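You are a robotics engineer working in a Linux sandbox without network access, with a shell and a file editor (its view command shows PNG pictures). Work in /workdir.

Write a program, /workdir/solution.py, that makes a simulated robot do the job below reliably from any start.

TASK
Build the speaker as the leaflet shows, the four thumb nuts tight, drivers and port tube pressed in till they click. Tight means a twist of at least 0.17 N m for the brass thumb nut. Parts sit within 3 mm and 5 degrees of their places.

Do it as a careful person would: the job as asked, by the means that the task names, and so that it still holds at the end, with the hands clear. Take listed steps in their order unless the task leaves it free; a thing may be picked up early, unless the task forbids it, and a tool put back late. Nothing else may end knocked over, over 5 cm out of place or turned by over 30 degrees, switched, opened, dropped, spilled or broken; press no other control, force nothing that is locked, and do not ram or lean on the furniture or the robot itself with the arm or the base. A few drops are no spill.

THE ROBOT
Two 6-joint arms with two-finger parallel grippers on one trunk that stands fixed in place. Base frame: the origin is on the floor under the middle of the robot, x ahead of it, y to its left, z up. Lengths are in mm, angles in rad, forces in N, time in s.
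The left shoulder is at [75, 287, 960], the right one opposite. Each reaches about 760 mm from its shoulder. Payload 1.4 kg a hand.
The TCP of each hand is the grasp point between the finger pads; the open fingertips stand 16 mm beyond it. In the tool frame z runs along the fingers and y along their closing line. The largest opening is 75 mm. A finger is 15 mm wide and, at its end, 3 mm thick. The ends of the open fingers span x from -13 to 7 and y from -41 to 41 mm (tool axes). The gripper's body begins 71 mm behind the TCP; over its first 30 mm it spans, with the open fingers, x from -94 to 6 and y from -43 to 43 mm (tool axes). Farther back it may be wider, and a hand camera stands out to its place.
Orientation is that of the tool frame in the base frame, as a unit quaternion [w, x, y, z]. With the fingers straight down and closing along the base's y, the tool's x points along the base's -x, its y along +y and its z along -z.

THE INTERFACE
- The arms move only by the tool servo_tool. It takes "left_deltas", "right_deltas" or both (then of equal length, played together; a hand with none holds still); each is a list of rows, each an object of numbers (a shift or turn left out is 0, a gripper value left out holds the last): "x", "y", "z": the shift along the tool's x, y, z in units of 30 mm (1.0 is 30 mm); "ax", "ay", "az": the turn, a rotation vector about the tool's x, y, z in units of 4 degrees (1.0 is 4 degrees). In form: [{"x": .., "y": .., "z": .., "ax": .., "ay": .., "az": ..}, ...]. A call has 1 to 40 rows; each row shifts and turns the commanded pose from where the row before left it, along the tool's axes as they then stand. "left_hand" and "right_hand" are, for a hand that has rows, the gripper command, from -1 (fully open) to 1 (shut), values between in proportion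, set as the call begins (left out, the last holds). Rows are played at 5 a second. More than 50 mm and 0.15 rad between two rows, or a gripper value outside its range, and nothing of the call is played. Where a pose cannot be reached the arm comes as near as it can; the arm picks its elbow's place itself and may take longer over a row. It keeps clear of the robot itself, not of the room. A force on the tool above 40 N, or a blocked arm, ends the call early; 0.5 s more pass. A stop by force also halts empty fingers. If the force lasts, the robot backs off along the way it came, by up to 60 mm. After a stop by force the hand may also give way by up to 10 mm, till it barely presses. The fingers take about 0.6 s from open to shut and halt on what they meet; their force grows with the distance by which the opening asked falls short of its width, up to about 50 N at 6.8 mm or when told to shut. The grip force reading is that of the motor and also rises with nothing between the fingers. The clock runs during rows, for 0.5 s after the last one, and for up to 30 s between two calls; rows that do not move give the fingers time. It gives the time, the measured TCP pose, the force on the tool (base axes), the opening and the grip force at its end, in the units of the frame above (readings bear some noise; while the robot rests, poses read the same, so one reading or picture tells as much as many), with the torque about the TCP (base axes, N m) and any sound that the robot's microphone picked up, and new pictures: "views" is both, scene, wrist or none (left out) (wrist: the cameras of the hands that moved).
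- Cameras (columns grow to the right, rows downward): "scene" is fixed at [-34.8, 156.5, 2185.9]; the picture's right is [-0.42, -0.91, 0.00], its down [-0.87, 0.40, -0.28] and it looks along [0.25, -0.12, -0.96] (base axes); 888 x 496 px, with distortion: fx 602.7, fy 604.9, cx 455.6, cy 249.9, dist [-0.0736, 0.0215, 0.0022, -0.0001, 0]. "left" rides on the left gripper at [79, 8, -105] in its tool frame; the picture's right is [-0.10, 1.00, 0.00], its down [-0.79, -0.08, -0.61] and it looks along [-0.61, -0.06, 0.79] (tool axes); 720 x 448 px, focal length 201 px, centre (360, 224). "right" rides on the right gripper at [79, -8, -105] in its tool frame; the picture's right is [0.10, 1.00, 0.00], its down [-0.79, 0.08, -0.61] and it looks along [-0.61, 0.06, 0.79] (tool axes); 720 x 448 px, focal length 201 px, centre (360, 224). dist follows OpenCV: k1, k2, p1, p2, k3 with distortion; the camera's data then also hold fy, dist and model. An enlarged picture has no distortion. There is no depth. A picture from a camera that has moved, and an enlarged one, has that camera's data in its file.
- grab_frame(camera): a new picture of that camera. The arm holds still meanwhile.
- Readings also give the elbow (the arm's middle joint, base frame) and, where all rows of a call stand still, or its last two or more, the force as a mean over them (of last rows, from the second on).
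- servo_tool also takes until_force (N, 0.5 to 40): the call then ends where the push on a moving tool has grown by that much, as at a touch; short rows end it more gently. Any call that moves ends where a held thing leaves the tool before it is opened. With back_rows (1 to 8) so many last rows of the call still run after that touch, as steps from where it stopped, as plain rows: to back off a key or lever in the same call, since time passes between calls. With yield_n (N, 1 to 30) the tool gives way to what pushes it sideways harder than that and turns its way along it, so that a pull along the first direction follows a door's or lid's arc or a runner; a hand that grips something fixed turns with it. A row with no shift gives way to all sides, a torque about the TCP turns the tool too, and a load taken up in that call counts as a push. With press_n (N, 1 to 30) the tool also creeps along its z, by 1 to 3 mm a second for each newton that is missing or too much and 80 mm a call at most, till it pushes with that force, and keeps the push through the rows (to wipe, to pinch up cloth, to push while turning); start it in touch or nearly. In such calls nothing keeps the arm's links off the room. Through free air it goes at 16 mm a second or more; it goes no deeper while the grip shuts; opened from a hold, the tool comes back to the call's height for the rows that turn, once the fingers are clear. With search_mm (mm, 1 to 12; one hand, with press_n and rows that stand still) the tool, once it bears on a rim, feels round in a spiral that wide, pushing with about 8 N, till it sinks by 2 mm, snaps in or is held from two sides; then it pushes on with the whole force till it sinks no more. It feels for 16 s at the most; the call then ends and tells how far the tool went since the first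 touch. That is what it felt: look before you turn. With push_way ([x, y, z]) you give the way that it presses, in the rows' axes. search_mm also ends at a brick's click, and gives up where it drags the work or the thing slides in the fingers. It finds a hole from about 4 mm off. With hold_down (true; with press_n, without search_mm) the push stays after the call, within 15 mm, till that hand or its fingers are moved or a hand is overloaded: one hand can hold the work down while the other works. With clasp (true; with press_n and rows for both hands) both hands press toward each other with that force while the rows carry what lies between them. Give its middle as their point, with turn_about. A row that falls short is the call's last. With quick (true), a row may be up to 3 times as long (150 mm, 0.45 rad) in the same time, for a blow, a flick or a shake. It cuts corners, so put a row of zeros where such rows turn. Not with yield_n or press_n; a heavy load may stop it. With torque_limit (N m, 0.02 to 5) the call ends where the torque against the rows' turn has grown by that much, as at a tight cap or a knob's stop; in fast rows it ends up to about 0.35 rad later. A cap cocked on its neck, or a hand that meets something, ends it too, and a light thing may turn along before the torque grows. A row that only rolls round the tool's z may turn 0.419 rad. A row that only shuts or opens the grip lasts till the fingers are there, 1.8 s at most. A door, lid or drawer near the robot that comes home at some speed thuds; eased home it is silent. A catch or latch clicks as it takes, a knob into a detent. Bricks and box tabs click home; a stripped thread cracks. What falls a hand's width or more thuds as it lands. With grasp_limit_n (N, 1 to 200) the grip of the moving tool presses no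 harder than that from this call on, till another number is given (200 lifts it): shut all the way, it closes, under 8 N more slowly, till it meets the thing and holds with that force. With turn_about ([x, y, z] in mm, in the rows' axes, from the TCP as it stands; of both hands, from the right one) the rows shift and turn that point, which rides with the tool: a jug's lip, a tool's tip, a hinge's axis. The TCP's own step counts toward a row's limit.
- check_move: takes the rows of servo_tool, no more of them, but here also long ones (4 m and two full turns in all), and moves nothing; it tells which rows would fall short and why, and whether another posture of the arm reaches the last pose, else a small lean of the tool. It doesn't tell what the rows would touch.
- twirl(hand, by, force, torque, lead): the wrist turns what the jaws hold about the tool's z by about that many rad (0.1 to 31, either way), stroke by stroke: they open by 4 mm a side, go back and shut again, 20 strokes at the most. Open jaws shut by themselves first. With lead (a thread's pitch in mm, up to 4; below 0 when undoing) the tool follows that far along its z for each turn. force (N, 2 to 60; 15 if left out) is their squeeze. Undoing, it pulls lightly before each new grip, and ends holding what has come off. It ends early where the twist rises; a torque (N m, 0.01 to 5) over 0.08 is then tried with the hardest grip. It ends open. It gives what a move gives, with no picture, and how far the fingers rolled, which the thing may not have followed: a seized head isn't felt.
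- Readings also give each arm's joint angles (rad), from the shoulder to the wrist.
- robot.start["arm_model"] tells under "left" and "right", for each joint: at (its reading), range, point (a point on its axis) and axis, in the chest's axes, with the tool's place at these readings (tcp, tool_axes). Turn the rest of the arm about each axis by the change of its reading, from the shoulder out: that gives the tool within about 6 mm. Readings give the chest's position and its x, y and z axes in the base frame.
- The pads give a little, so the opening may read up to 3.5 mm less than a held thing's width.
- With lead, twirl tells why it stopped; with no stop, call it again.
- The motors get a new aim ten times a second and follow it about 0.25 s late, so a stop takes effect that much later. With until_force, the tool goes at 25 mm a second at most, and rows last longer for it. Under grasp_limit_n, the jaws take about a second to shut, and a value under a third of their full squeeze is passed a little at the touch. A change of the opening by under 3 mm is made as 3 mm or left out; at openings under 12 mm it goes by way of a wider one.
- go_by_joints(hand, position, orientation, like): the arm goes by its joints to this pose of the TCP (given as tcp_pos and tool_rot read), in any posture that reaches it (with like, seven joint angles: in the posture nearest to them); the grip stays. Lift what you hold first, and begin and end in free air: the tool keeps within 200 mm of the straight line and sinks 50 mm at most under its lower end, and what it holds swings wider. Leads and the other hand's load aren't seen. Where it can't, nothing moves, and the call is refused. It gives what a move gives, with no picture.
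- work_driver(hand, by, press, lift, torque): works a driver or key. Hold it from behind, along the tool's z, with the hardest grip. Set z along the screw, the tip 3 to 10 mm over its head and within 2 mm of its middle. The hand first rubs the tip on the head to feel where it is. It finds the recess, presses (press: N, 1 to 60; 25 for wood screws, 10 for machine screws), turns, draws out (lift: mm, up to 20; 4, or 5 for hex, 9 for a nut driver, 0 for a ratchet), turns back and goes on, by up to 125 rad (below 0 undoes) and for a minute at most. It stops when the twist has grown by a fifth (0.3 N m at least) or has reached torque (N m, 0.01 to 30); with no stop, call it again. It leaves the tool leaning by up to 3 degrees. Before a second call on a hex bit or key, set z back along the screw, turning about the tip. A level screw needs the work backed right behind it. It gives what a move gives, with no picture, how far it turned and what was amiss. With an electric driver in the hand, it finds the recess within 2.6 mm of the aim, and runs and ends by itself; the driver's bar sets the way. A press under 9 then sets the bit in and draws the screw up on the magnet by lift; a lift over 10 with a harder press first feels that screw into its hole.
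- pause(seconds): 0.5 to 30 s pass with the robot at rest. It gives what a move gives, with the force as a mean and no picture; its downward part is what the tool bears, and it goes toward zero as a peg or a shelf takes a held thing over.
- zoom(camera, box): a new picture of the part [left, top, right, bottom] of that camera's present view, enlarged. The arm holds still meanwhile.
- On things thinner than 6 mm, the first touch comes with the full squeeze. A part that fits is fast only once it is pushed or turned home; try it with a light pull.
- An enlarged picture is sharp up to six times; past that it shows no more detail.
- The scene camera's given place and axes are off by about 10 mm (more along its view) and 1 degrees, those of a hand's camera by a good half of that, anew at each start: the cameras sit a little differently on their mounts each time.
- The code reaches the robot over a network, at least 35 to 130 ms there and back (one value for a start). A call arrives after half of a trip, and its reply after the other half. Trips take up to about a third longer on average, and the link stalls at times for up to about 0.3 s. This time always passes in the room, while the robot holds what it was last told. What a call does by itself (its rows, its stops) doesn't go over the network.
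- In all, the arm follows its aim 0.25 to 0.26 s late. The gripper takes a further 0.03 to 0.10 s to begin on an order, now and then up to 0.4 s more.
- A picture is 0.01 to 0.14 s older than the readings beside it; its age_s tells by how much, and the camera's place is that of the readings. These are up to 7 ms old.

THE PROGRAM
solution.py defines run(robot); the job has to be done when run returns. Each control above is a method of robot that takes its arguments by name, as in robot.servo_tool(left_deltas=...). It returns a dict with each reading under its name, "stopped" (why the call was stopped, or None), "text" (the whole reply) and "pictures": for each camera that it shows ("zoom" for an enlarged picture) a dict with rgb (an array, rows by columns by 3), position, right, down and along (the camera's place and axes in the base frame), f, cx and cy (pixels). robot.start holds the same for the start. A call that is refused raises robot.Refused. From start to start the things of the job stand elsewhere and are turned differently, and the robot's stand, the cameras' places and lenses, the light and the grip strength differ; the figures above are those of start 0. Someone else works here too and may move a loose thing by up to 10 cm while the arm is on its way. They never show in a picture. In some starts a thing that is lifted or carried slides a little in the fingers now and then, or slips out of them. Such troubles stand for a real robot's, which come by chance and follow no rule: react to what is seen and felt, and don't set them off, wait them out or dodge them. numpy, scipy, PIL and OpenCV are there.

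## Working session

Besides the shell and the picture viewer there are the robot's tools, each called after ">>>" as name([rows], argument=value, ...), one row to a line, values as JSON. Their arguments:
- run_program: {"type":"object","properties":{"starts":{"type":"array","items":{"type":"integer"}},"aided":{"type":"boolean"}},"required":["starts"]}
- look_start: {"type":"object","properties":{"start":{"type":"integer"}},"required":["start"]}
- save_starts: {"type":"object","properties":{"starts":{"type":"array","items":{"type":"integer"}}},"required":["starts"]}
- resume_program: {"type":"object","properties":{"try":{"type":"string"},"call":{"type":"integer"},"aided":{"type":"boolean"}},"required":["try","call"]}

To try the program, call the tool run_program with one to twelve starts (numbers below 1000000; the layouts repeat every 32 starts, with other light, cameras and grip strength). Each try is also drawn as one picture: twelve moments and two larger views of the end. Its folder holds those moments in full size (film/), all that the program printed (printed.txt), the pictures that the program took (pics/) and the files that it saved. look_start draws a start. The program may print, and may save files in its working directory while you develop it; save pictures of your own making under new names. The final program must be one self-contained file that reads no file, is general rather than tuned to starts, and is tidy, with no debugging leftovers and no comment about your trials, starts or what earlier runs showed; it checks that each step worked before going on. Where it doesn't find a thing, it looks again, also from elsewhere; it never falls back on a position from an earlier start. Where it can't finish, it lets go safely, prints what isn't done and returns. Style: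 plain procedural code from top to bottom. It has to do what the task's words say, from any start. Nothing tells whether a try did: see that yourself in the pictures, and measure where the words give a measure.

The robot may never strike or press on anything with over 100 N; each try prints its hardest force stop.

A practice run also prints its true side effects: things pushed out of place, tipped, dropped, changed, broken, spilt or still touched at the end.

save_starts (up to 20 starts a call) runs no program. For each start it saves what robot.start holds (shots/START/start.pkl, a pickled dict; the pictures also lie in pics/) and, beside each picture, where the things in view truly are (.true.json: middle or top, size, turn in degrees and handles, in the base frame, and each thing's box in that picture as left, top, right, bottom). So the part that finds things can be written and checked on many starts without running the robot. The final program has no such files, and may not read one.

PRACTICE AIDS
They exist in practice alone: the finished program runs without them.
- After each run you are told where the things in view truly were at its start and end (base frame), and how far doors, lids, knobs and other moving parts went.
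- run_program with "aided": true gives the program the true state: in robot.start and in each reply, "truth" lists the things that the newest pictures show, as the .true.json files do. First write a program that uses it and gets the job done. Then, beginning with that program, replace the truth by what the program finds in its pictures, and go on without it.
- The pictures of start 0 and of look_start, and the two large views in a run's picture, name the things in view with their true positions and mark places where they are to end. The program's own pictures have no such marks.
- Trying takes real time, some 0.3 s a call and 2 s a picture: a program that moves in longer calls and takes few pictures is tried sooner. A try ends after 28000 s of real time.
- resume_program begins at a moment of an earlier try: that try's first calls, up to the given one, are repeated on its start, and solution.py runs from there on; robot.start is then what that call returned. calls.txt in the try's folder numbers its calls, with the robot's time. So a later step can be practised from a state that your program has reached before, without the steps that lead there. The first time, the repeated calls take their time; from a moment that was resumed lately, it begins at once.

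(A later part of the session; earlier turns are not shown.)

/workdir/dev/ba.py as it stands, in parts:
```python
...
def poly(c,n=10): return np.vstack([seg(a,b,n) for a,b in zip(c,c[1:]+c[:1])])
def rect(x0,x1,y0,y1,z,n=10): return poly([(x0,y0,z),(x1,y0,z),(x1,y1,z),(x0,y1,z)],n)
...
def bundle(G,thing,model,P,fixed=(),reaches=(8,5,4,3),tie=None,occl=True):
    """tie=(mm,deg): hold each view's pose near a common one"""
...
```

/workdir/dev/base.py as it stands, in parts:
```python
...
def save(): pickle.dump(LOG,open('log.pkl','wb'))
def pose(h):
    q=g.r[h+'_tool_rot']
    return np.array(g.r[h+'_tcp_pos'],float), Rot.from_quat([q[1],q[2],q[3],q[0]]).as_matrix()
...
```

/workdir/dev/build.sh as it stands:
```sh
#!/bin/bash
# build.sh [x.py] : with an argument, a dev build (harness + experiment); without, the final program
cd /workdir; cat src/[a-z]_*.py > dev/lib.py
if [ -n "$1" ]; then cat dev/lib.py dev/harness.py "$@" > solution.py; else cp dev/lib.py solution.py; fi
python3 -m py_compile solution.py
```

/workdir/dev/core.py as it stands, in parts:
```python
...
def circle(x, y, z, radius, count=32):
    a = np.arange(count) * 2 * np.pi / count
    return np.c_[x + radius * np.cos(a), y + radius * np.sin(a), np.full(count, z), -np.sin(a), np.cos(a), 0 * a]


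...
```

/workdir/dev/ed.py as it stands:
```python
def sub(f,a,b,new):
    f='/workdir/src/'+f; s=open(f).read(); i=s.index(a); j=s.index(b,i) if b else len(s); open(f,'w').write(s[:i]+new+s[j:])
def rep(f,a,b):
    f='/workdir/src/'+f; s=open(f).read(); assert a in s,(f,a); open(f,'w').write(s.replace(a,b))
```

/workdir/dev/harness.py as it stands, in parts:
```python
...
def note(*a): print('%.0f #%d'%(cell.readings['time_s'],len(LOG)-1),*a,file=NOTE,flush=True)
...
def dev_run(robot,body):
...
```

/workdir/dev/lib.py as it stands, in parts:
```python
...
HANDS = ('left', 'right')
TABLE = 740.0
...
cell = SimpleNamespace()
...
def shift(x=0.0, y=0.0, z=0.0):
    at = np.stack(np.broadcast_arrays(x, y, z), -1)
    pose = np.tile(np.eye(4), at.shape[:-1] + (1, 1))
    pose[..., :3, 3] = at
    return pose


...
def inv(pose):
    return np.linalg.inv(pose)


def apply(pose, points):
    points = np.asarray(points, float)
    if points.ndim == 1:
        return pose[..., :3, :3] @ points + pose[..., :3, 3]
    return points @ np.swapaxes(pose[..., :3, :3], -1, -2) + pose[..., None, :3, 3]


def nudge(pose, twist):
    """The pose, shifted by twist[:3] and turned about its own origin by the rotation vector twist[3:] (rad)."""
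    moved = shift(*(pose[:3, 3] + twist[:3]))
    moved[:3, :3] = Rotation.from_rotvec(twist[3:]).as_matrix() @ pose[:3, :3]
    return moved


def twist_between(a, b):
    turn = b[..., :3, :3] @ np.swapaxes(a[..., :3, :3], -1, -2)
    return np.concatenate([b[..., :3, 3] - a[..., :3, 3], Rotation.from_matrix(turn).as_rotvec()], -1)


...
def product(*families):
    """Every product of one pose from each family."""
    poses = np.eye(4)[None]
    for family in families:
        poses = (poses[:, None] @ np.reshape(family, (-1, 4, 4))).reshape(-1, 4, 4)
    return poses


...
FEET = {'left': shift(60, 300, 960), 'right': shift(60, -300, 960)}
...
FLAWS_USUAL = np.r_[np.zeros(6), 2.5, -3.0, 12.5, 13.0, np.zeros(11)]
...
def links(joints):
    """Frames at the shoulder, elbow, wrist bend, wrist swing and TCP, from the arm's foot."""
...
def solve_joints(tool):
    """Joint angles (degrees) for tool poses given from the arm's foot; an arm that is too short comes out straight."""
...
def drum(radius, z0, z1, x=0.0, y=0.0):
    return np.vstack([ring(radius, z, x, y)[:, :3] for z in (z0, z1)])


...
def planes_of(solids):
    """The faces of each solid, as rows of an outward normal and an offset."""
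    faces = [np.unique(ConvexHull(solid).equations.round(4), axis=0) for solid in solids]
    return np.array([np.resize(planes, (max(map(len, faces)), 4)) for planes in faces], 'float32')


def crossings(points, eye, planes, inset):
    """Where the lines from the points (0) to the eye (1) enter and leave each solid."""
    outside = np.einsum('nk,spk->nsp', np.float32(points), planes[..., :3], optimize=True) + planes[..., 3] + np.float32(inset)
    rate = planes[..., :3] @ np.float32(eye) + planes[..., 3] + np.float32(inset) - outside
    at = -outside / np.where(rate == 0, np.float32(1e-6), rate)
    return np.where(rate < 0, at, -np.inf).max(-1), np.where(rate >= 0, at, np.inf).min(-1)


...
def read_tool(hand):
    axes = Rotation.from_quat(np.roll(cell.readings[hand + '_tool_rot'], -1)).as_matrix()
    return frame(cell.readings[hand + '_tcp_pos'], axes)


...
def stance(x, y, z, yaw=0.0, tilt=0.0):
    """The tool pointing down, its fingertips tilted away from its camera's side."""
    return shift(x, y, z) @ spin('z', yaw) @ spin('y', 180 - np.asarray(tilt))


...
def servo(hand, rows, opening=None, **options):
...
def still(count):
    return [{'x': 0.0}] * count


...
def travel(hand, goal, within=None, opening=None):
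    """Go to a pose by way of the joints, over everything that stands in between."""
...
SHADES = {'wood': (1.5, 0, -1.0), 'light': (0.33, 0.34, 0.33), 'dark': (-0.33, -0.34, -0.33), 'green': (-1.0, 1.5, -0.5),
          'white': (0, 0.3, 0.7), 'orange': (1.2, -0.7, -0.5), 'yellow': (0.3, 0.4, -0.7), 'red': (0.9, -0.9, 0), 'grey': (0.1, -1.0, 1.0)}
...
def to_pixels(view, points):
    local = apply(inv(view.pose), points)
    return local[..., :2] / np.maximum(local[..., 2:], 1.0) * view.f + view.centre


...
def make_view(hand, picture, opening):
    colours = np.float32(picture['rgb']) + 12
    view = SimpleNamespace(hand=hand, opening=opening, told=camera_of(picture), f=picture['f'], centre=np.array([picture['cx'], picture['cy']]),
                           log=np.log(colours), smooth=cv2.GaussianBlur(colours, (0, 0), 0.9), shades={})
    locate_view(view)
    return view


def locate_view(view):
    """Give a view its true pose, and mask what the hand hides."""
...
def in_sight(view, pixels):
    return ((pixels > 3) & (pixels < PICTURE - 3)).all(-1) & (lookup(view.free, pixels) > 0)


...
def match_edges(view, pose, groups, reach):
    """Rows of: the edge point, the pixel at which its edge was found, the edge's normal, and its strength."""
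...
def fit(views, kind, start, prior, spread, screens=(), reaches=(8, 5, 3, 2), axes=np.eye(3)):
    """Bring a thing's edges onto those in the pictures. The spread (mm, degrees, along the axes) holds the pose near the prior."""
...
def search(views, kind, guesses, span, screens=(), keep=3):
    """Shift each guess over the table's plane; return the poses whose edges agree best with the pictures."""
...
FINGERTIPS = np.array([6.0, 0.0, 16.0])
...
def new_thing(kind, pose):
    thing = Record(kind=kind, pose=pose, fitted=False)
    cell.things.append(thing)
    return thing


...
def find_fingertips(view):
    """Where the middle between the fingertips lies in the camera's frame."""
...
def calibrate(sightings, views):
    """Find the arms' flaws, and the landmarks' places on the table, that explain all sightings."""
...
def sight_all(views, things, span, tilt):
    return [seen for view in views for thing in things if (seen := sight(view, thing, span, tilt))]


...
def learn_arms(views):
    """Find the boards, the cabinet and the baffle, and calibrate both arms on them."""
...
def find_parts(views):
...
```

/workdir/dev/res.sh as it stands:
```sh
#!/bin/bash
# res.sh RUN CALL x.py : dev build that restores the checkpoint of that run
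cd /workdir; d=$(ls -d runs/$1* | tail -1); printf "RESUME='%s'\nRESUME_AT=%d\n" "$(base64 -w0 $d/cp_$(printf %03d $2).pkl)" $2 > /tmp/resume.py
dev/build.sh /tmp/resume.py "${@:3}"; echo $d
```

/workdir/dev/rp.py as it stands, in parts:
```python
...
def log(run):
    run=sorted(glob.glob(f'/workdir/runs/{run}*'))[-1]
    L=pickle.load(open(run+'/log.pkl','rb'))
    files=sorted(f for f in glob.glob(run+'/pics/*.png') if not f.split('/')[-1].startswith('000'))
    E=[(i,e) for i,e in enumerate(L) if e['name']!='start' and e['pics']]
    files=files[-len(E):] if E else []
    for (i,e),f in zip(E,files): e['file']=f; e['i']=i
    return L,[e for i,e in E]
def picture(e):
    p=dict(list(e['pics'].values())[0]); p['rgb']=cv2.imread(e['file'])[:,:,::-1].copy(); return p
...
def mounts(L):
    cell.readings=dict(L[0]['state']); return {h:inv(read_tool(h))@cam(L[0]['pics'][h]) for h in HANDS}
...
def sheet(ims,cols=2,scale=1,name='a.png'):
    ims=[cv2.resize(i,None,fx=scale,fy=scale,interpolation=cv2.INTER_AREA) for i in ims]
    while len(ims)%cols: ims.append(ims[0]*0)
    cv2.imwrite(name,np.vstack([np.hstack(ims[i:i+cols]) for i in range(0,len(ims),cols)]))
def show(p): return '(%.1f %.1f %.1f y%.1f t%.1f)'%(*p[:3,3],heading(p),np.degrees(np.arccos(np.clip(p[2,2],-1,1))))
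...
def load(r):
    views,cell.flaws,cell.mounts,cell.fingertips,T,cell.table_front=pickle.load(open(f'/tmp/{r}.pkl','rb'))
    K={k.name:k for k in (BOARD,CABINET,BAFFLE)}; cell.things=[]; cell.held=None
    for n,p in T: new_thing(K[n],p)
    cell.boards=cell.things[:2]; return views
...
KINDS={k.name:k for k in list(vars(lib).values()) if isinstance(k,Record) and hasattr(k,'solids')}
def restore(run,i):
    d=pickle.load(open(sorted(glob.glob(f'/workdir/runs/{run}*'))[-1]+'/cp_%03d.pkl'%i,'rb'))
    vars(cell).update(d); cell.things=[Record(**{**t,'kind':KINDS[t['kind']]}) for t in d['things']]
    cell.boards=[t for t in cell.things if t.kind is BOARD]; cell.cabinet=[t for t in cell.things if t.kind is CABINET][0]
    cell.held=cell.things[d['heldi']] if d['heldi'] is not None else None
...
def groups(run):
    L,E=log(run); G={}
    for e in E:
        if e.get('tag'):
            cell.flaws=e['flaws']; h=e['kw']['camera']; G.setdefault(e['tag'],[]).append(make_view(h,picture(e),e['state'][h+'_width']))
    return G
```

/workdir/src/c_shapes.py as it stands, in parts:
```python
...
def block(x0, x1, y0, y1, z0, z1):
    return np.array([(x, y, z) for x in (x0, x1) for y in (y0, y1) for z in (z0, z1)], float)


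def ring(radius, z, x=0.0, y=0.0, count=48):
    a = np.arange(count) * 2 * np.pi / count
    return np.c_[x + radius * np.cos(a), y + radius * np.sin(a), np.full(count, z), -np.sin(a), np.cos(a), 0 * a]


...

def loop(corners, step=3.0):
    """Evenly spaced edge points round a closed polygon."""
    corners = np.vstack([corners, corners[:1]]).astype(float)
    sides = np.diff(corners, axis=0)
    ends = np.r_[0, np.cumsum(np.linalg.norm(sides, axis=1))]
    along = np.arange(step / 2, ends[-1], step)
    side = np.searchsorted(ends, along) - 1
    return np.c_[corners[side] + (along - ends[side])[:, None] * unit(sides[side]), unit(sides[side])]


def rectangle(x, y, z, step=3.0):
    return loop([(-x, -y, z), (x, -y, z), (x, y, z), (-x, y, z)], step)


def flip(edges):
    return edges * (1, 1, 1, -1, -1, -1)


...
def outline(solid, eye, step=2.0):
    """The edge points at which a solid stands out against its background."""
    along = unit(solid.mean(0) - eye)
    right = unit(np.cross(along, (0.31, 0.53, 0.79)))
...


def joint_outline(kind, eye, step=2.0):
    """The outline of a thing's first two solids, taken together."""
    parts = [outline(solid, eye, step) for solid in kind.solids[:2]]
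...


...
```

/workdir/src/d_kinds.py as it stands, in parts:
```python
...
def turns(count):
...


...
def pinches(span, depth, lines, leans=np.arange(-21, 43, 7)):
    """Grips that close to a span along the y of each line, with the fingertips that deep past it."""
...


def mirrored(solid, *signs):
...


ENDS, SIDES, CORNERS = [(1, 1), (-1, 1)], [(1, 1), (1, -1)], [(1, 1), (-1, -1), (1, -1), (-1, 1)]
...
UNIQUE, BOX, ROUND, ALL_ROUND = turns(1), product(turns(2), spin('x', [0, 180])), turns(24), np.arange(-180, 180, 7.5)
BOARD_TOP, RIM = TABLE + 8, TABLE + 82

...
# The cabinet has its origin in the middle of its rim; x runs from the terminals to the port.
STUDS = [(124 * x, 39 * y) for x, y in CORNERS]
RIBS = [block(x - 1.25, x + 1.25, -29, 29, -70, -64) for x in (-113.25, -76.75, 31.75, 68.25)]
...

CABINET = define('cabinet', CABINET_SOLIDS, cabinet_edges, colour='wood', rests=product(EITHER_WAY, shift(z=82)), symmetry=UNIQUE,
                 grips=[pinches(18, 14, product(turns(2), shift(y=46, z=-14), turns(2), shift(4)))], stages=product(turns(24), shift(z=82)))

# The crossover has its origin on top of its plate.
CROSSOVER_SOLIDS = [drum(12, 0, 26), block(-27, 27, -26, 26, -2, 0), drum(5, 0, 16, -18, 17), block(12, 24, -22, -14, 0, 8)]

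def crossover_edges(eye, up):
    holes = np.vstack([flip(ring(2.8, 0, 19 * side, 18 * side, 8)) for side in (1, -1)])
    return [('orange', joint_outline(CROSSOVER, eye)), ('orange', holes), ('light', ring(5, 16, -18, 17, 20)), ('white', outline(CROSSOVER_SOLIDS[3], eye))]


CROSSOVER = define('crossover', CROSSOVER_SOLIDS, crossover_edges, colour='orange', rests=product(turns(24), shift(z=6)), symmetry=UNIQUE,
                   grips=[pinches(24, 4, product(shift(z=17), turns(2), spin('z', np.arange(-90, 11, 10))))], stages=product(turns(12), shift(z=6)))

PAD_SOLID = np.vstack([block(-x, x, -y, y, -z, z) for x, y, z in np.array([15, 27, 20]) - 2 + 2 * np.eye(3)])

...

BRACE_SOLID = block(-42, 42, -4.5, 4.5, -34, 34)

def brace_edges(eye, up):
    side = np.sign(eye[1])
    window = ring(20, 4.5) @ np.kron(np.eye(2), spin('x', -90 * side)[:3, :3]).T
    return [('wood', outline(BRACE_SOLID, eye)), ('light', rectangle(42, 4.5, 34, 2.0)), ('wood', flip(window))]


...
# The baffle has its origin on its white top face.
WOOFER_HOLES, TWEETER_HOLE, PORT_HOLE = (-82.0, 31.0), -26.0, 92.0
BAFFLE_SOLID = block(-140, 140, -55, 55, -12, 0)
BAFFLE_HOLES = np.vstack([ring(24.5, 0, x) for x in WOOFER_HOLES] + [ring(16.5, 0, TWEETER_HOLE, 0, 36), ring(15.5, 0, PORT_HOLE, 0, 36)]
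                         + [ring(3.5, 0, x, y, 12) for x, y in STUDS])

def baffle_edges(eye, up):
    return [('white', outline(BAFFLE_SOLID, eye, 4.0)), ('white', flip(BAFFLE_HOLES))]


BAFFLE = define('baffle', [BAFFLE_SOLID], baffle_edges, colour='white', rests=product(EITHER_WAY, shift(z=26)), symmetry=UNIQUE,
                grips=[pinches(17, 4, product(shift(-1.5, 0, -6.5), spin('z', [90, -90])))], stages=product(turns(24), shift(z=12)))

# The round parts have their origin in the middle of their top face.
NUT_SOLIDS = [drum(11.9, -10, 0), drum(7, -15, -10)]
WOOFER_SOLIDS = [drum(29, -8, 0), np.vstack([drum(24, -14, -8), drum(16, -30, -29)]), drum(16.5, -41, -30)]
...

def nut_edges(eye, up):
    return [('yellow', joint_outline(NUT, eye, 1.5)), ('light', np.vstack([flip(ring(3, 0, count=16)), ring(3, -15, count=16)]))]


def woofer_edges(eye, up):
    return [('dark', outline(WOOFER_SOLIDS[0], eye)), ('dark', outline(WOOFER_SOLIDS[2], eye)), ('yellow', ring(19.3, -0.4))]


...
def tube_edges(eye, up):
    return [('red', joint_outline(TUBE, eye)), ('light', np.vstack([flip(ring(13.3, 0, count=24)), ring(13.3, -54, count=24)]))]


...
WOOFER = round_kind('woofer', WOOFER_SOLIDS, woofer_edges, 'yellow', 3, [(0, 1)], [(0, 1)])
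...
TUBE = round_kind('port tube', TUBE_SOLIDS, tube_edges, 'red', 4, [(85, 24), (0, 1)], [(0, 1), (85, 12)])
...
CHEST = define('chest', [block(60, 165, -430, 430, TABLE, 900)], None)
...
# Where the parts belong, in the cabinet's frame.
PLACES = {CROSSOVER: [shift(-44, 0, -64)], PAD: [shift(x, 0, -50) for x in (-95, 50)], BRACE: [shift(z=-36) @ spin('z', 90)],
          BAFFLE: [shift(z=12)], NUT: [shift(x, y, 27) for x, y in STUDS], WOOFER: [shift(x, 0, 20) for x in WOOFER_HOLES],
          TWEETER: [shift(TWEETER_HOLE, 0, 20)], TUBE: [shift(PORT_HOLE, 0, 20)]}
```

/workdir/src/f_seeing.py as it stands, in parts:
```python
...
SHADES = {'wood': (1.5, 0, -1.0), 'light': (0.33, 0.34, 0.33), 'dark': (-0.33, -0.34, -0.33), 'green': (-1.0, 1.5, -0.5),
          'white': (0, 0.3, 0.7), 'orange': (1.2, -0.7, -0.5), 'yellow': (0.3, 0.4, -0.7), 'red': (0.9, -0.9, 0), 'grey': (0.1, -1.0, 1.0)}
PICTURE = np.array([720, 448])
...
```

View /workdir/dev/a.png

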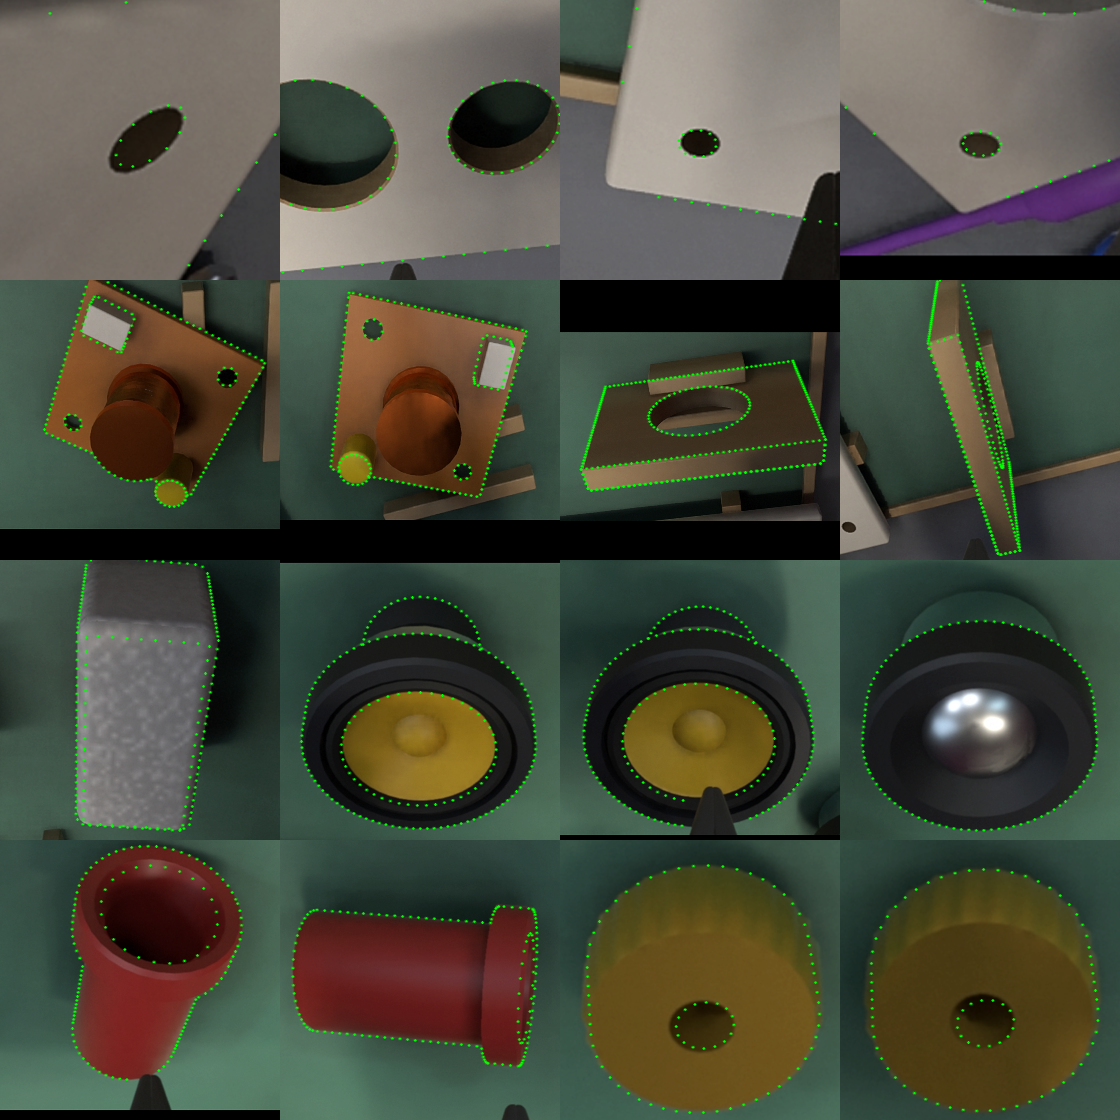

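```bash
cd /workdir/dev && python3 - <<'E'
from ed import *
sub('d_kinds.py','STUDS = [','CABINET = define','''STUDS, STUD_TOP = [(124 * x, 40 * y) for x, y in CORNERS], 24.0
PEGS, SLOT = [(-64, -18), (-26, 18)], -2.0
RIBS = [block(x - 1.4, x + 1.4, -29, 29, -70, -60) for x in (-112, -76, 32, 68)]
SLOT_POSTS = [post + (SLOT, 0, 0) for post in mirrored(block(5.25, 11.2, 36, 43, -70, -4), *CORNERS)]
RED_TERMINAL = block(-156, -140, 5, 19, -58, -44)
CABINET_SOLIDS = (mirrored(block(-140, 140, 43, 55, -82, 0), *SIDES) + mirrored(block(128, 140, -55, 55, -82, 0), *ENDS)
                  + mirrored(block(114, 128, 30, 43, -70, 0), *CORNERS) + SLOT_POSTS + RIBS + mirrored(RED_TERMINAL, *SIDES)
                  + [block(x - 3, x + 3, y - 3, y + 3, 0, 27) for x, y in STUDS] + [block(-140, 140, -55, 55, -82, -70)])


def cabinet_edges(eye, up):
    half = [(114, -43), (114, -30), (128, -30), (128, 30), (114, 30), (114, 43)]
    inner = loop([(x * side, y * side, 0) for side in (1, -1) for x, y in half], 4.0)
    faces_eye = np.cross(inner[:, 3:], eye - inner[:, :3])[:, 2] > 8
    light = [inner[faces_eye & (np.abs(inner[:, 0] - SLOT) > 14)] - (0, 0, 69.5, 0, 0, 0)]
    for x in (rib[:, 0].mean() for rib in RIBS):
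        side = np.sign(eye[0] - x)
        if abs(eye[0] - x) > 35:
            face = loop([(x + 1.35 * side, y * side, z) for y, z in ((-28, -60.3), (28, -60.3), (28, -69.5), (-28, -69.5))])
            light.append(face[face[:, 5] == 0])
    tops = np.vstack([rectangle(2.95, 3.5, 0, 2.0) + (*post[:, :2].mean(0), -4, 0, 0, 0) for post in SLOT_POSTS])
    light.append(tops[np.abs(tops[:, 1]) < 42.5])
    return [('wood', rectangle(140, 55, 0, 4.0)), ('wood', flip(inner)), ('light', np.vstack(light)), ('red', outline(RED_TERMINAL, eye, 3.0))]


''')
rep('d_kinds.py',"shift(y=46, z=-14), turns(2), shift(4)","shift(SLOT, 0, -14), turns(2), shift(y=45.5), turns(2), shift(4)")
rep('d_kinds.py',"product(turns(2), shift(SLOT","product(shift(SLOT")
rep('d_kinds.py',"pinches(18, 14","pinches(19, 14")
rep('d_kinds.py',"(-82.0, 31.0), -26.0, 92.0","(-82.0, 32.0), -25.0, 92.4")
rep('d_kinds.py',"BAFFLE_SOLID = block(-140, 140, -55, 55, -12, 0)","BAFFLE_SOLID = bevelled(140, 55, 6, 1.5) - (0, 0, 6)")
rep('d_kinds.py',"ring(24.5, 0, x)","ring(24.4, 0, x)");rep('d_kinds.py',"ring(15.5, 0, PORT","ring(15.4, 0, PORT");rep('d_kinds.py',"ring(3.5, 0, x, y, 12)","ring(3.3, 0, x, y, 12)")
rep('d_kinds.py',"PAD_SOLID = np.vstack([block(-x, x, -y, y, -z, z) for x, y, z in np.array([15, 27, 20]) - 2 + 2 * np.eye(3)])","PAD_SOLID = bevelled(15, 27, 20, 2.5)")
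rep('c_shapes.py',"def ring(",'''def bevelled(x, y, z, bevel):
    return np.vstack([block(-a, a, -b, b, -c, c) for a, b, c in (x, y, z) + bevel * (np.eye(3) - 1)])


def ring(''')
rep('d_kinds.py',"shift(-1.5, 0, -6.5)","shift(-0.5, 0, -6.5)")
rep('d_kinds.py',"shift(-44, 0, -64)","shift(-45, 0, -67.5)");rep('d_kinds.py',"(-95, 50)","(-94, 50)");rep('d_kinds.py',"[shift(z=-36) @","[shift(SLOT, 0, -36) @")
E
./build.sh; cat >> rp.py <<'E'
def resurvey(run):
    L,E=log(run); cell.mounts=mounts(L); cell.flaws={h:FLAWS_USUAL.copy() for h in HANDS}; cell.things=[]; cell.held=None; cell.fingertips={}; new_thing(CHEST,np.eye(4)); views=[]
    for h,k in (('left',0),('right',7)):
        cell.fingertips[h],_=find_fingertips(make_view(h,picture(E[k]),75))
        cell.flaws[h][15:18]=FINGERTIPS-apply(cell.mounts[h],cell.fingertips[h])
        views+=[make_view(h,picture(e),0) for e in E[k+1:k+7]]
    return views
E
cat > t.py <<'E'
from rp import *
views=resurvey('013'); S=learn_arms(views)
for t in cell.things[1:]:
    d=np.array([twist_between(t.pose,s.view.pose@s.seen) for s in S if s.thing is t]); print(t.kind.name,len(d),'z',d[:,2].round(1))
fl=cell.flaws; G=groups('015'); cell.flaws=fl
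for vs in G.values():
    for v in vs: locate_view(v)
c=cell.cabinet
S2=sight_all([vs[0] for (i,_),vs in G.items() if i in (3,4)],cell.things[1:],8,1)
print(np.array([twist_between(c.pose,s.view.pose@s.seen)[:3] for s in S2 if s.thing is c]).T)
calibrate(S+S2,views+[v for vs in G.values() for v in vs])
print(np.array([twist_between(c.pose,s.view.pose@s.seen)[:3] for s in S2 if s.thing is c]).T)
for t in cell.things[1:]:
    d=np.array([twist_between(t.pose,s.view.pose@s.seen) for s in S+S2 if s.thing is t]); print(t.kind.name,len(d),'z',d[:,2].mean().round(1),d[:,2].std().round(1))
find_parts(views)
for t in cell.things[6:]: print(t.kind.name,show(t.pose))
pickle.dump((cell.flaws,[(t.kind.name,t.pose) for t in cell.things]),open('/tmp/fl17.pkl','wb'))
E
python3 t.py
```

```text
parts board 11 z [ 0.5 -1.3 -1.1  0.8 -0.1  0.  -2.6 -0.5  1.1 -0.2  0.2]
parts board 11 z [-0.6 -0.1  0.1 -1.4 -0.2 -0.7 -1.4 -0.7  0.7 -0.4 -0.5]
cabinet 11 z [1.9 2.  1.4 2.4 1.4 1.7 1.4 2.4 2.1 1.7 3.1]
baffle 11 z [-0.2 -2.6 -2.   0.7  0.5 -2.2 -5.1 -3.2  0.4 -2.4 -3.6]
[[-1.84 -1.8  -0.05 -0.18 -0.12 -1.   -2.2  -1.47 -2.    0.12  0.04 -2.19]
 [-0.49 -0.97 -1.07 -0.95 -0.34 -0.11 -0.06 -0.01 -0.91  0.95  0.96 -0.22]
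 [ 1.29  1.96  1.52  1.46  1.73  1.78  1.12  2.08  2.26  2.11  2.26  1.86]]
[[-0.6  -0.71  0.58  0.63  0.71  0.24 -1.36 -0.19 -0.36  1.54  1.06 -0.43]
 [ 0.39  0.   -0.25  0.01 -0.07  0.28  0.86 -0.3  -0.67  0.86  0.62 -0.42]
 [ 0.73  1.46  1.01  1.03  1.25  1.18  0.72  1.26  1.38  1.41  1.4   1.04]]
parts board 17 z -1.3 1.6
parts board 18 z -1.1 0.7
cabinet 23 z 1.3 0.4
baffle 19 z -1.6 1.7
window brace (387.2 391.1 781.2 y91.1 t1.1)
crossover (392.2 244.1 755.6 y-116.8 t7.6)
damping pad (307.8 317.9 767.4 y80.1 t1.3)
damping pad (310.7 245.0 766.6 y1.4 t1.7)
woofer (558.3 -239.5 785.6 y3.1 t2.6)
woofer (512.7 -352.3 785.6 y-5.2 t0.8)
port tube (340.9 -377.9 767.6 y167.5 t82.7)
tweeter (461.8 -283.2 772.4 y-5.6 t1.8)
thumb nut (372.6 -266.0 761.9 y-0.8 t1.3)
thumb nut (305.9 -280.0 760.7 y3.6 t3.6)
thumb nut (583.0 -425.5 763.5 y6.2 t4.9)
thumb nut (535.2 -134.3 751.7 y-6.6 t4.1)
```

```bash
cd /workdir/dev && cat > t.py <<'E'
from ba import *
restore('013',30); G=groups('015')
cell.flaws,TT=pickle.load(open('/tmp/fl17.pkl','rb'))
for vs in G.values():
    for v in vs: locate_view(v)
c=cell.cabinet; c.pose=TT[3][1]
SHADES['teal']=(-1,0,0.5)
def model(p,eye):
    half=[(114,-43),(114,-30),(128,-30),(128,30),(114,30),(114,43)]
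    inner=poly([(x*s,y*s,0) for s in (1,-1) for x,y in half],8); r=rect(-140,140,-55,55,p.zb,30)
    M=[('outer','wood',rect(-140,140,-55,55,0,30)),('inner','wood',flip(inner)),('bottom','teal',r[np.cross(r[:,3:],eye-r[:,:3]*[1,1,0])[:,2]<-20])]
    for a,b in CORNERS: M.append(('top','light',ring(p.r,p.sz,124*a,40*b,12)))
    return M
bundle(G,c,model,dict(zb=-84,r=2.2,sz=24.5),reaches=(8,5,4,3),occl=False)
E
python3 t.py
```

```text
zb=-80.72±0.16 r=2.01±0.02 sz=24.31±0.06
{'outer': '0.96/2600', 'inner': '0.90/1943', 'bottom': '0.75/304', 'top': '0.43/722'}
z [822.69 823.44 822.85 822.83 822.89 823.12 822.73 823.24 823.18 823.19 823.36 822.93]
```

```bash
cd /workdir/dev && python3 - <<'E'
from ed import *
rep('d_kinds.py',"TABLE + 8, TABLE + 82","TABLE + 8, TABLE + 85"); rep('d_kinds.py',"shift(z=82)","shift(z=85)"); rep('d_kinds.py',", -82, 0), *",", -85, 0), *"); rep('d_kinds.py',"55, -82, -70)","55, -85, -70)"); rep('d_kinds.py',"y + 3, 0, 27)","y + 3, 0, STUD_TOP)")
E
./build.sh; cat >> ba.py <<'E'
def hullfit(G,t,model,P,fixed=(),level_=False,tie=(.4,.12)):
    """model(p,eye)->[(shade,cloud,sign,group_visible)] convex silhouettes; one common pose + tied camera errors"""
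    vs=[vs[0] for (i,_),vs in G.items() if i==t[0]]; kind,pose=KINDS[t[1]],t[2]; names=[k for k in P if k not in fixed]
    g=search(vs,kind,[pose],10,[],1)[0]; pose=fit(vs,kind,g,g,[5,5,5,5,5,5],[],(12,8,5,3,2)).pose
    x=np.r_[[P[k] for k in names],np.zeros(6+3*len(vs))]; x0=x.copy(); n=len(names)
    def un(x): return SimpleNamespace(**{**P,**dict(zip(names,x[:n]))}),[nudge(pose,np.r_[x[n:n+3]+x[n+6+3*k:][:3]*tie[0],x[n+3:n+6]/57]) for k in range(len(vs))]
    for reach in (6,4,3):
        p,poses=un(x); Ms=[]
        for v,ps in zip(vs,poses):
            eye=apply(inv(ps),v.pose[:3,3]); grain=max(1,.3*v.f/np.linalg.norm(eye)); M=model(p); row=[]
            for j,(sh,cl,sg,blockers) in enumerate(M):
                ed=outline(cl,eye,1.2); ed=ed if sg>0 else flip(ed); ok=in_sight(v,to_pixels(v,apply(ps,ed[:,:3])))
                for b in blockers: ok&=(lambda a,b:np.maximum(a,0)>b)(*crossings(ed[:,:3],eye,planes_of([M[b][1]]),-.2))[:,0]
                row.append((match_edges(v,ps,[(sh,ed[ok])],reach*grain) if ok.any() else np.zeros((0,8)),grain))
            Ms.append(row)
        def res(x,split=False):
            p,poses=un(x); M=model(p); R=[]
            for v,ps,row in zip(vs,poses,Ms):
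                for (sh,cl,sg,_),(m,grain) in zip(M,row):
                    nr=m[:,5:7]*sg; R.append(((m[:,3:5]*nr).sum(1)-(to_pixels(v,apply(ps,cl))@nr.T).max(0))/grain*np.sqrt(m[:,7]))
            return R if split else np.r_[np.concatenate(R)*2,x[n+6:],(x[:n]-x0[:n])*.7,x[n:n+6]*.1]
        x=least_squares(res,x,loss='soft_l1',max_nfev=12,diff_step=None).x
    P.update(zip(names,x[:n])); p,poses=un(x)
    print(kind.name,' '.join('%s=%.2f'%(k,P[k]) for k in names),show(poses[0]),'cam',x[n+6:].round(1),'rms',[round(float(np.median(abs(r))),1) for r in res(x,True) if len(r)])
E
cat > t.py <<'E'
from ba import *
views=resurvey('013'); S=learn_arms(views)
print([(t.kind.name,np.mean([twist_between(t.pose,s.view.pose@s.seen)[2] for s in S if s.thing is t]).round(1)) for t in cell.things[1:]])
fl=cell.flaws; G=groups('015'); cell.flaws=fl
for vs in G.values():
    for v in vs: locate_view(v)
c=cell.cabinet
S2=sight_all([vs[0] for (i,_),vs in G.items() if i in (3,4)],cell.things[1:],8,1); calibrate(S+S2,views+[v for vs in G.values() for v in vs])
print(np.array([twist_between(c.pose,s.view.pose@s.seen)[:3] for s in S2 if s.thing is c]).T)
find_parts(views); TT=[(i,t.kind.name,t.pose) for i,t in enumerate(cell.things)]
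pickle.dump((cell.flaws,cell.mounts,TT,G),open('/tmp/fl17.pkl','wb'))
E
python3 t.py; cat > t.py <<'E'
from ba import *
cell.flaws,cell.mounts,TT,G=pickle.load(open('/tmp/fl17.pkl','rb'))
R=lambda *rz:np.vstack([ring(r,z,count=72)[:,:3] for r,z in rz])
used={i for i,_ in G}; T={t[1]:t for t in TT if t[0] in used}
hullfit(G,T['thumb nut'],lambda p:[('yellow',R((p.r-p.b,0),(p.r,-p.b),(p.r,-p.h+p.b),(p.r-p.b,-p.h)),1,[]),('light',R((p.rh,0)),-1,[])],dict(r=11.8,b=.3,h=10,rh=3))
hullfit(G,T['woofer'],lambda p:[('dark',R((p.r-p.b,0),(p.r,-p.b),(p.r,-p.h)),1,[]),('yellow',R((p.rc,p.zc)),1,[]),('dark',R((p.rm,-30),(p.rm,p.zm)),1,[0])],dict(r=29,b=1,h=8,rc=19,zc=-1.5,rm=16.5,zm=-41))
hullfit(G,T['tweeter'],lambda p:[('dark',R((p.r-p.b,0),(p.r,-p.b),(p.r,-p.h)),1,[])],dict(r=21,b=1,h=8))
hullfit(G,T['port tube'],lambda p:[('red',R((p.r-p.b,0),(p.r,-p.b),(p.r,-p.h)),1,[1]),('red',R((p.rb,-7),(p.rb,-p.l+p.c),(p.rb-p.c,-p.l)),1,[0])],dict(r=19,b=1,h=8,rb=15,l=54,c=1.5))
hullfit(G,T['damping pad'],lambda p:[('grey',bevelled(p.x,p.y,p.z,p.b),1,[])],dict(x=15,y=27,z=20,b=2))
hullfit(G,T['window brace'],lambda p:[('wood',bevelled(p.x,p.y,p.z,p.b),1,[]),('light',block(-p.x+p.c,p.x-p.c,-p.y+p.c,p.y-p.c,p.z,p.z),1,[])],dict(x=42,y=4.5,z=34,b=.3,c=.3))
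hullfit(G,T['crossover'],lambda p:[('orange',block(-p.x,p.x,-p.y,p.y,-p.t,0),1,[1,2]),('orange',drum(p.r,0,p.h),1,[0,2]),('yellow',drum(p.rc,0,p.hc,p.cx,p.cy),1,[1]),
   ('orange',ring(p.rh,0,p.hx,p.hy)[:,:3],-1,[1]),('orange',ring(p.rh,0,-p.hx,-p.hy)[:,:3],-1,[1]),('white',block(p.x0,p.x1,p.y0,p.y1,p.hb,p.hb),1,[1])],dict(x=27,y=26,t=2,r=12,h=26,rc=5,hc=16,cx=-18,cy=17,rh=2.8,hx=19,hy=18,x0=12,x1=24,y0=-22,y1=-14,hb=8),fixed=('t',))
E
python3 t.py
```

```text
[('parts board', np.float64(0.2)), ('parts board', np.float64(0.1)), ('cabinet', np.float64(0.1)), ('baffle', np.float64(-1.6))]
[[-0.52 -0.79  0.43  0.64  0.89  0.43 -1.41 -0.12 -0.34  1.74  1.1  -0.25]
 [ 0.23 -0.17 -0.47 -0.19 -0.2   0.13  0.55 -0.17 -0.61  0.89  0.66 -0.33]
 [-0.51  0.28 -0.06 -0.29  0.22  0.14 -0.37 -0.02  0.17  0.08  0.12 -0.31]]
thumb nut r=11.90 b=0.75 h=9.91 rh=3.28 (369.6 -265.7 763.5 y8.6 t0.4) cam [-3.6  1.4  0.2  0.5  0.  -0.5  1.  -1.2  0.3] rms [0.3, 0.1, 0.2, 0.1, 0.2, 0.1]
woofer r=28.73 b=0.98 h=8.87 rc=19.06 zc=-2.49 rm=16.80 zm=-39.82 (512.0 -351.1 788.8 y-9.7 t0.4) cam [-3.7 -1.2 -1.   1.5  2.6  0.1  0.1 -0.2  0.7] rms [0.1, 0.3, 0.1, 0.1, 0.3, 0.2, 0.1, 0.3, 0.2]
tweeter r=20.84 b=0.29 h=8.46 (460.8 -281.0 774.0 y2.2 t0.4) cam [ -1.3   1.6   0.3   0.3  -0.1   1.1   0.6  -1.  -10.7] rms [0.1, 0.1, 0.7]
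port tube r=18.74 b=1.02 h=9.13 rb=14.14 l=53.91 c=1.35 (338.6 -378.1 768.3 y144.6 t83.8) cam [-1.9 -0.6  0.2  0.9  0.8 -0.5  0.2 -0.2  0.1] rms [0.2, 0.4, 0.3, 0.1, 0.4, 0.2]
damping pad x=14.78 y=26.72 z=20.06 b=2.63 (307.0 317.4 768.0 y80.3 t0.5) cam [-0.2 -0.7  0.8 -0.1  0.4 -0.4  0.4  0.2 -0.3] rms [0.3, 0.1, 0.2]
window brace x=41.74 y=4.61 z=33.81 b=0.77 c=0.43 (386.7 392.0 783.1 y91.1 t1.0) cam [-1.8  1.7  1.5 -0.1 -0.1  1.   1.  -2.3 -2.2] rms [0.5, 0.5, 0.4, 0.6, 0.7, 0.7]
crossover x=26.76 y=25.78 r=11.70 h=25.57 rc=5.24 hc=14.92 cx=-17.61 cy=17.06 rh=2.54 hx=19.16 hy=17.70 x0=11.91 x1=23.70 y0=-23.11 y1=-15.30 hb=7.83 (391.8 242.5 757.0 y-116.3 t9.5) cam [-0.4 -1.4  0.4  0.2  2.1 -0.3  0.2  0.  -0. ] rms [0.6, 0.6, 0.3, 0.4, 0.4, 0.2, 0.2, 0.4, 0.2, 0.7, 0.7, 0.1, 0.5, 0.6, 0.3, 0.2, 0.3]
```

```bash
cd /workdir/dev && python3 - <<'E'
from ed import *
rep('c_shapes.py','def loop(','''def lathe(*profile):
    """A round solid from pairs of a radius and a height."""
    return np.vstack([ring(radius, z)[:, :3] for radius, z in profile])


def loop(''')
sub('d_kinds.py','NUT_SOLIDS = [','def nut_edges','''NUT_SOLIDS = [lathe((11.2, 0), (11.95, -0.75), (11.95, -9.2), (11.2, -10)), drum(7, -15, -10)]
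WOOFER_SOLIDS = [lathe((28, 0), (29, -1), (29, -9)), lathe((23.5, -9), (23.5, -14), (16, -30)), lathe((17, -30), (17, -40), (16, -41))]
TWEETER_SOLIDS = [lathe((20.3, 0), (21, -0.7), (21, -8.8)), drum(15.5, -27, -9)]
TUBE_SOLIDS = [lathe((17.9, 0), (18.9, -1), (18.9, -9.1)), lathe((14.25, -9), (14.25, -52.7), (12.9, -54))]


''')
rep('d_kinds.py',"flip(ring(3, 0, count=16)), ring(3, -15, count=16)","flip(ring(3.3, 0, count=16)), ring(3.3, -15, count=16)")
rep('d_kinds.py',"ring(19.3, -0.4)","ring(19.2, -2.5)")
rep('d_kinds.py',"    return [('red', joint_outline(TUBE, eye)), ('light', np.vstack([flip(ring(13.3, 0, count=24)), ring(13.3, -54, count=24)]))]","    return [('red', joint_outline(TUBE, eye, 1.5))]")
rep('d_kinds.py',"[drum(12, 0, 26), block(-27, 27, -26, 26, -2, 0), drum(5, 0, 16, -18, 17), block(12, 24, -22, -14, 0, 8)]","[drum(11.9, 0, 25.8), block(-27, 27, -26, 26, -2, 0), drum(5.25, 0, 15, -17.8, 17.1), block(12, 24, -23.2, -15.4, 0, 8)]")
rep('d_kinds.py',"ring(2.8, 0, 19 * side, 18 * side, 8)","ring(2.6, 0, 19 * side, 18 * side, 12)")
rep('d_kinds.py',"""    return [('orange', joint_outline(CROSSOVER, eye)), ('orange', holes), ('light', ring(5, 16, -18, 17, 20)), ('white', outline(CROSSOVER_SOLIDS[3], eye))]""",
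"""    return [('orange', joint_outline(CROSSOVER, eye)), ('orange', holes), ('lemon', outline(CROSSOVER_SOLIDS[2], eye)),
            ('white', outline(CROSSOVER_SOLIDS[3][1::2], eye))]""")
rep('f_seeing.py',"'grey': (0.1, -1.0, 1.0)}","'grey': (0.1, -1.0, 1.0),\n          'lemon': (-0.3, 1.0, -0.7)}")
rep('d_kinds.py',"BRACE_SOLID = block(-42, 42, -4.5, 4.5, -34, 34)","BRACE_SOLID = bevelled(42, 4.5, 34, 0.7)")
rep('d_kinds.py',"rectangle(42, 4.5, 34, 2.0)","rectangle(41.6, 4.15, 34, 2.0)")
rep('d_kinds.py',"outline(BAFFLE_SOLID, eye, 4.0)","rectangle(139.2, 54.2, -0.3, 4.0)")
rep('d_kinds.py',"shift(x, 0, 20) for x in WOOFER","shift(x, 0, 21) for x in WOOFER");rep('d_kinds.py',"HOLE, 0, 20)]","HOLE, 0, 21)]")
E
cat > x5.py <<'E'
def rows_between(reads):
    rows=[]
    for a,b in zip(reads,reads[1:]):
        s=twist_between(a,b); B=a[:3,:3].T
        rows.append(dict(zip(('x','y','z','ax','ay','az'),np.r_[B@s[:3]/30,np.degrees(B@s[3:])/4].tolist())))
    return rows
def body():
    h='right'; out=[]
    for g in (stance(400,-120,880,30,14),stance(520,-150,880,10,30)):
        travel(h,g,within=1); q0=solve_joints(inv(FEET[h])@read_tool(h)); c=q0.copy(); step=np.array([.08,.08,.1,.2,.2,.25])
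        for s in [1]*6+[-1]*12+[1]*12+[-1]*6:
            c2=c+s*step; servo(h,rows_between(FEET[h]@links(np.array([c,c2]))[-1])+still(1)); c=c2
            out.append(np.r_[c-q0,np.degrees(np.delete(cell.readings['right_joint angles'],2)),solve_joints(inv(FEET[h])@read_tool(h))-q0,cell.readings['right_force'],cell.readings['right_wrist_torque']])
    np.save('hyst.npy',out); note(cell.readings['right_tool_rot'],cell.readings['right_joint angles'])
def run(robot): dev_run(robot,body)
E
./res.sh 013 30 dev/x5.py
```

```text
runs/013_start17
```

>>> resume_program(try="runs/013_start17", call=30)

```text
start 17: the program ran to its end; ended at 150 s after 79 calls; force stops 0; side effects: none; picture: runs/016_start17/film.png
truly, at the start (base frame, mm): speaker cabinet middle [379.0, -23.0, 794.0], turned -79.0 degrees; crossover middle [402.0, 231.0, 768.0], turned -119.0 degrees; window brace middle [401.0, 381.0, 782.0], turned -90.0 degrees; damping pad middle [320.0, 309.0, 768.0], turned -102.0 degrees; damping pad middle [320.0, 236.0, 768.0], turned 0.0 degrees; speaker baffle middle [518.0, 295.0, 768.0], turned -90.0 degrees; woofer middle [554.0, -257.0, 768.0], turned 34.0 degrees; woofer middle [505.0, -367.0, 768.0], turned -102.0 degrees; tweeter middle [456.0, -297.0, 761.0], turned -86.0 degrees; port tube middle [358.0, -393.0, 765.0], turned -8.0 degrees; brass thumb nut middle [533.0, -150.0, 747.0], turned 40.0 degrees; brass thumb nut middle [367.0, -278.0, 755.0], turned -13.0 degrees; brass thumb nut middle [300.0, -290.0, 755.0], turned 170.0 degrees; brass thumb nut middle [574.0, -443.0, 755.0], turned 83.0 degrees; cabinet parts board middle [430.0, 295.0, 753.0], turned -90.0 degrees; purple plug middle [552.0, 464.0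, 747.0], turned -90.0 degrees
truly, at the end (base frame, mm): speaker cabinet middle [379.0, -23.0, 794.0], turned -79.0 degrees; crossover middle [402.0, 231.0, 768.0], turned -119.0 degrees; window brace middle [401.0, 381.0, 782.0], turned -90.0 degrees; damping pad middle [320.0, 309.0, 768.0], turned -102.0 degrees; damping pad middle [320.0, 236.0, 768.0], turned 0.0 degrees; speaker baffle middle [518.0, 295.0, 768.0], turned -90.0 degrees; woofer middle [554.0, -257.0, 768.0], turned 34.0 degrees; woofer middle [505.0, -367.0, 768.0], turned -102.0 degrees; tweeter middle [456.0, -297.0, 761.0], turned -86.0 degrees; port tube middle [358.0, -393.0, 765.0], turned -8.0 degrees; brass thumb nut middle [533.0, -150.0, 747.0], turned 40.0 degrees; brass thumb nut middle [367.0, -278.0, 755.0], turned -13.0 degrees; brass thumb nut middle [300.0, -290.0, 755.0], turned 170.0 degrees; brass thumb nut middle [574.0, -443.0, 755.0], turned 83.0 degrees; driver parts board middle [445.0, -362.0, 746.0], turned -90.0 degrees; speaker leaflet middle [750.0, -48.0, 873.0], turned -86.0 degrees
```

```bash
cd /workdir/dev && cat ../runs/016*/note.txt; cat > t.py <<'E'
from rp import *
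A=np.load(glob.glob('/workdir/runs/016*')[0]+'/hyst.npy'); ims=[]
for B in (A[:36],A[36:]):
    for j in range(6):
        im=np.full((220,220,3),255,'uint8'); s=95/abs(B[:,j]).max()
        for col,y in (((0,0,255),B[:,12+j]),):
            cv2.polylines(im,[np.int32(np.c_[110+B[:,j]*s,110-(y-y.mean())*s])],False,col,1,cv2.LINE_AA)
            for p in np.int32(np.c_[110+B[:,j]*s,110-(y-y.mean())*s]): cv2.circle(im,tuple(map(int,p)),2,col,-1)
        cv2.putText(im,'J%d +-%.2f'%(j+1,abs(B[:,j]).max()),(4,14),0,.45,(0,0,0)); im[0]=im[:,0]=0; ims.append(im)
sheet(ims,6)
E
python3 t.py
```

```text
150 #109 [0.24, -0.09, 0.967, 0.013] [0.293, 0.593, 0.0, 1.515, 0.553, 1.639, 0.091]
```

View /workdir/dev/a.png

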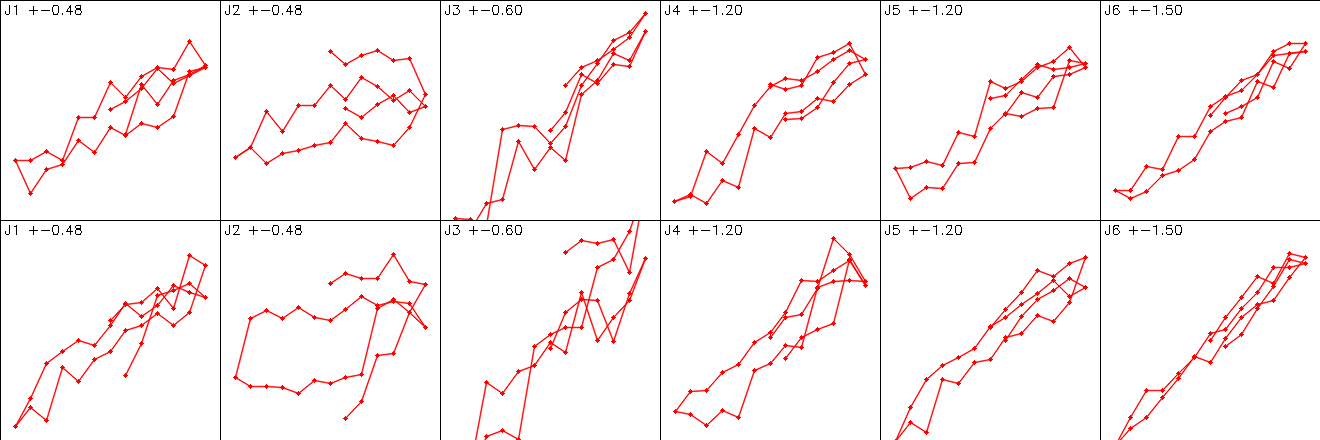

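```bash
cd /workdir/dev && sed -i 's/((0,0,255),B\[:,12+j\]),/((0,0,255),B[:,6+j]*np.sign(np.cov(B[:,j],B[:,6+j])[0,1])),/' t.py && python3 t.py
```

```text
(no output)
```

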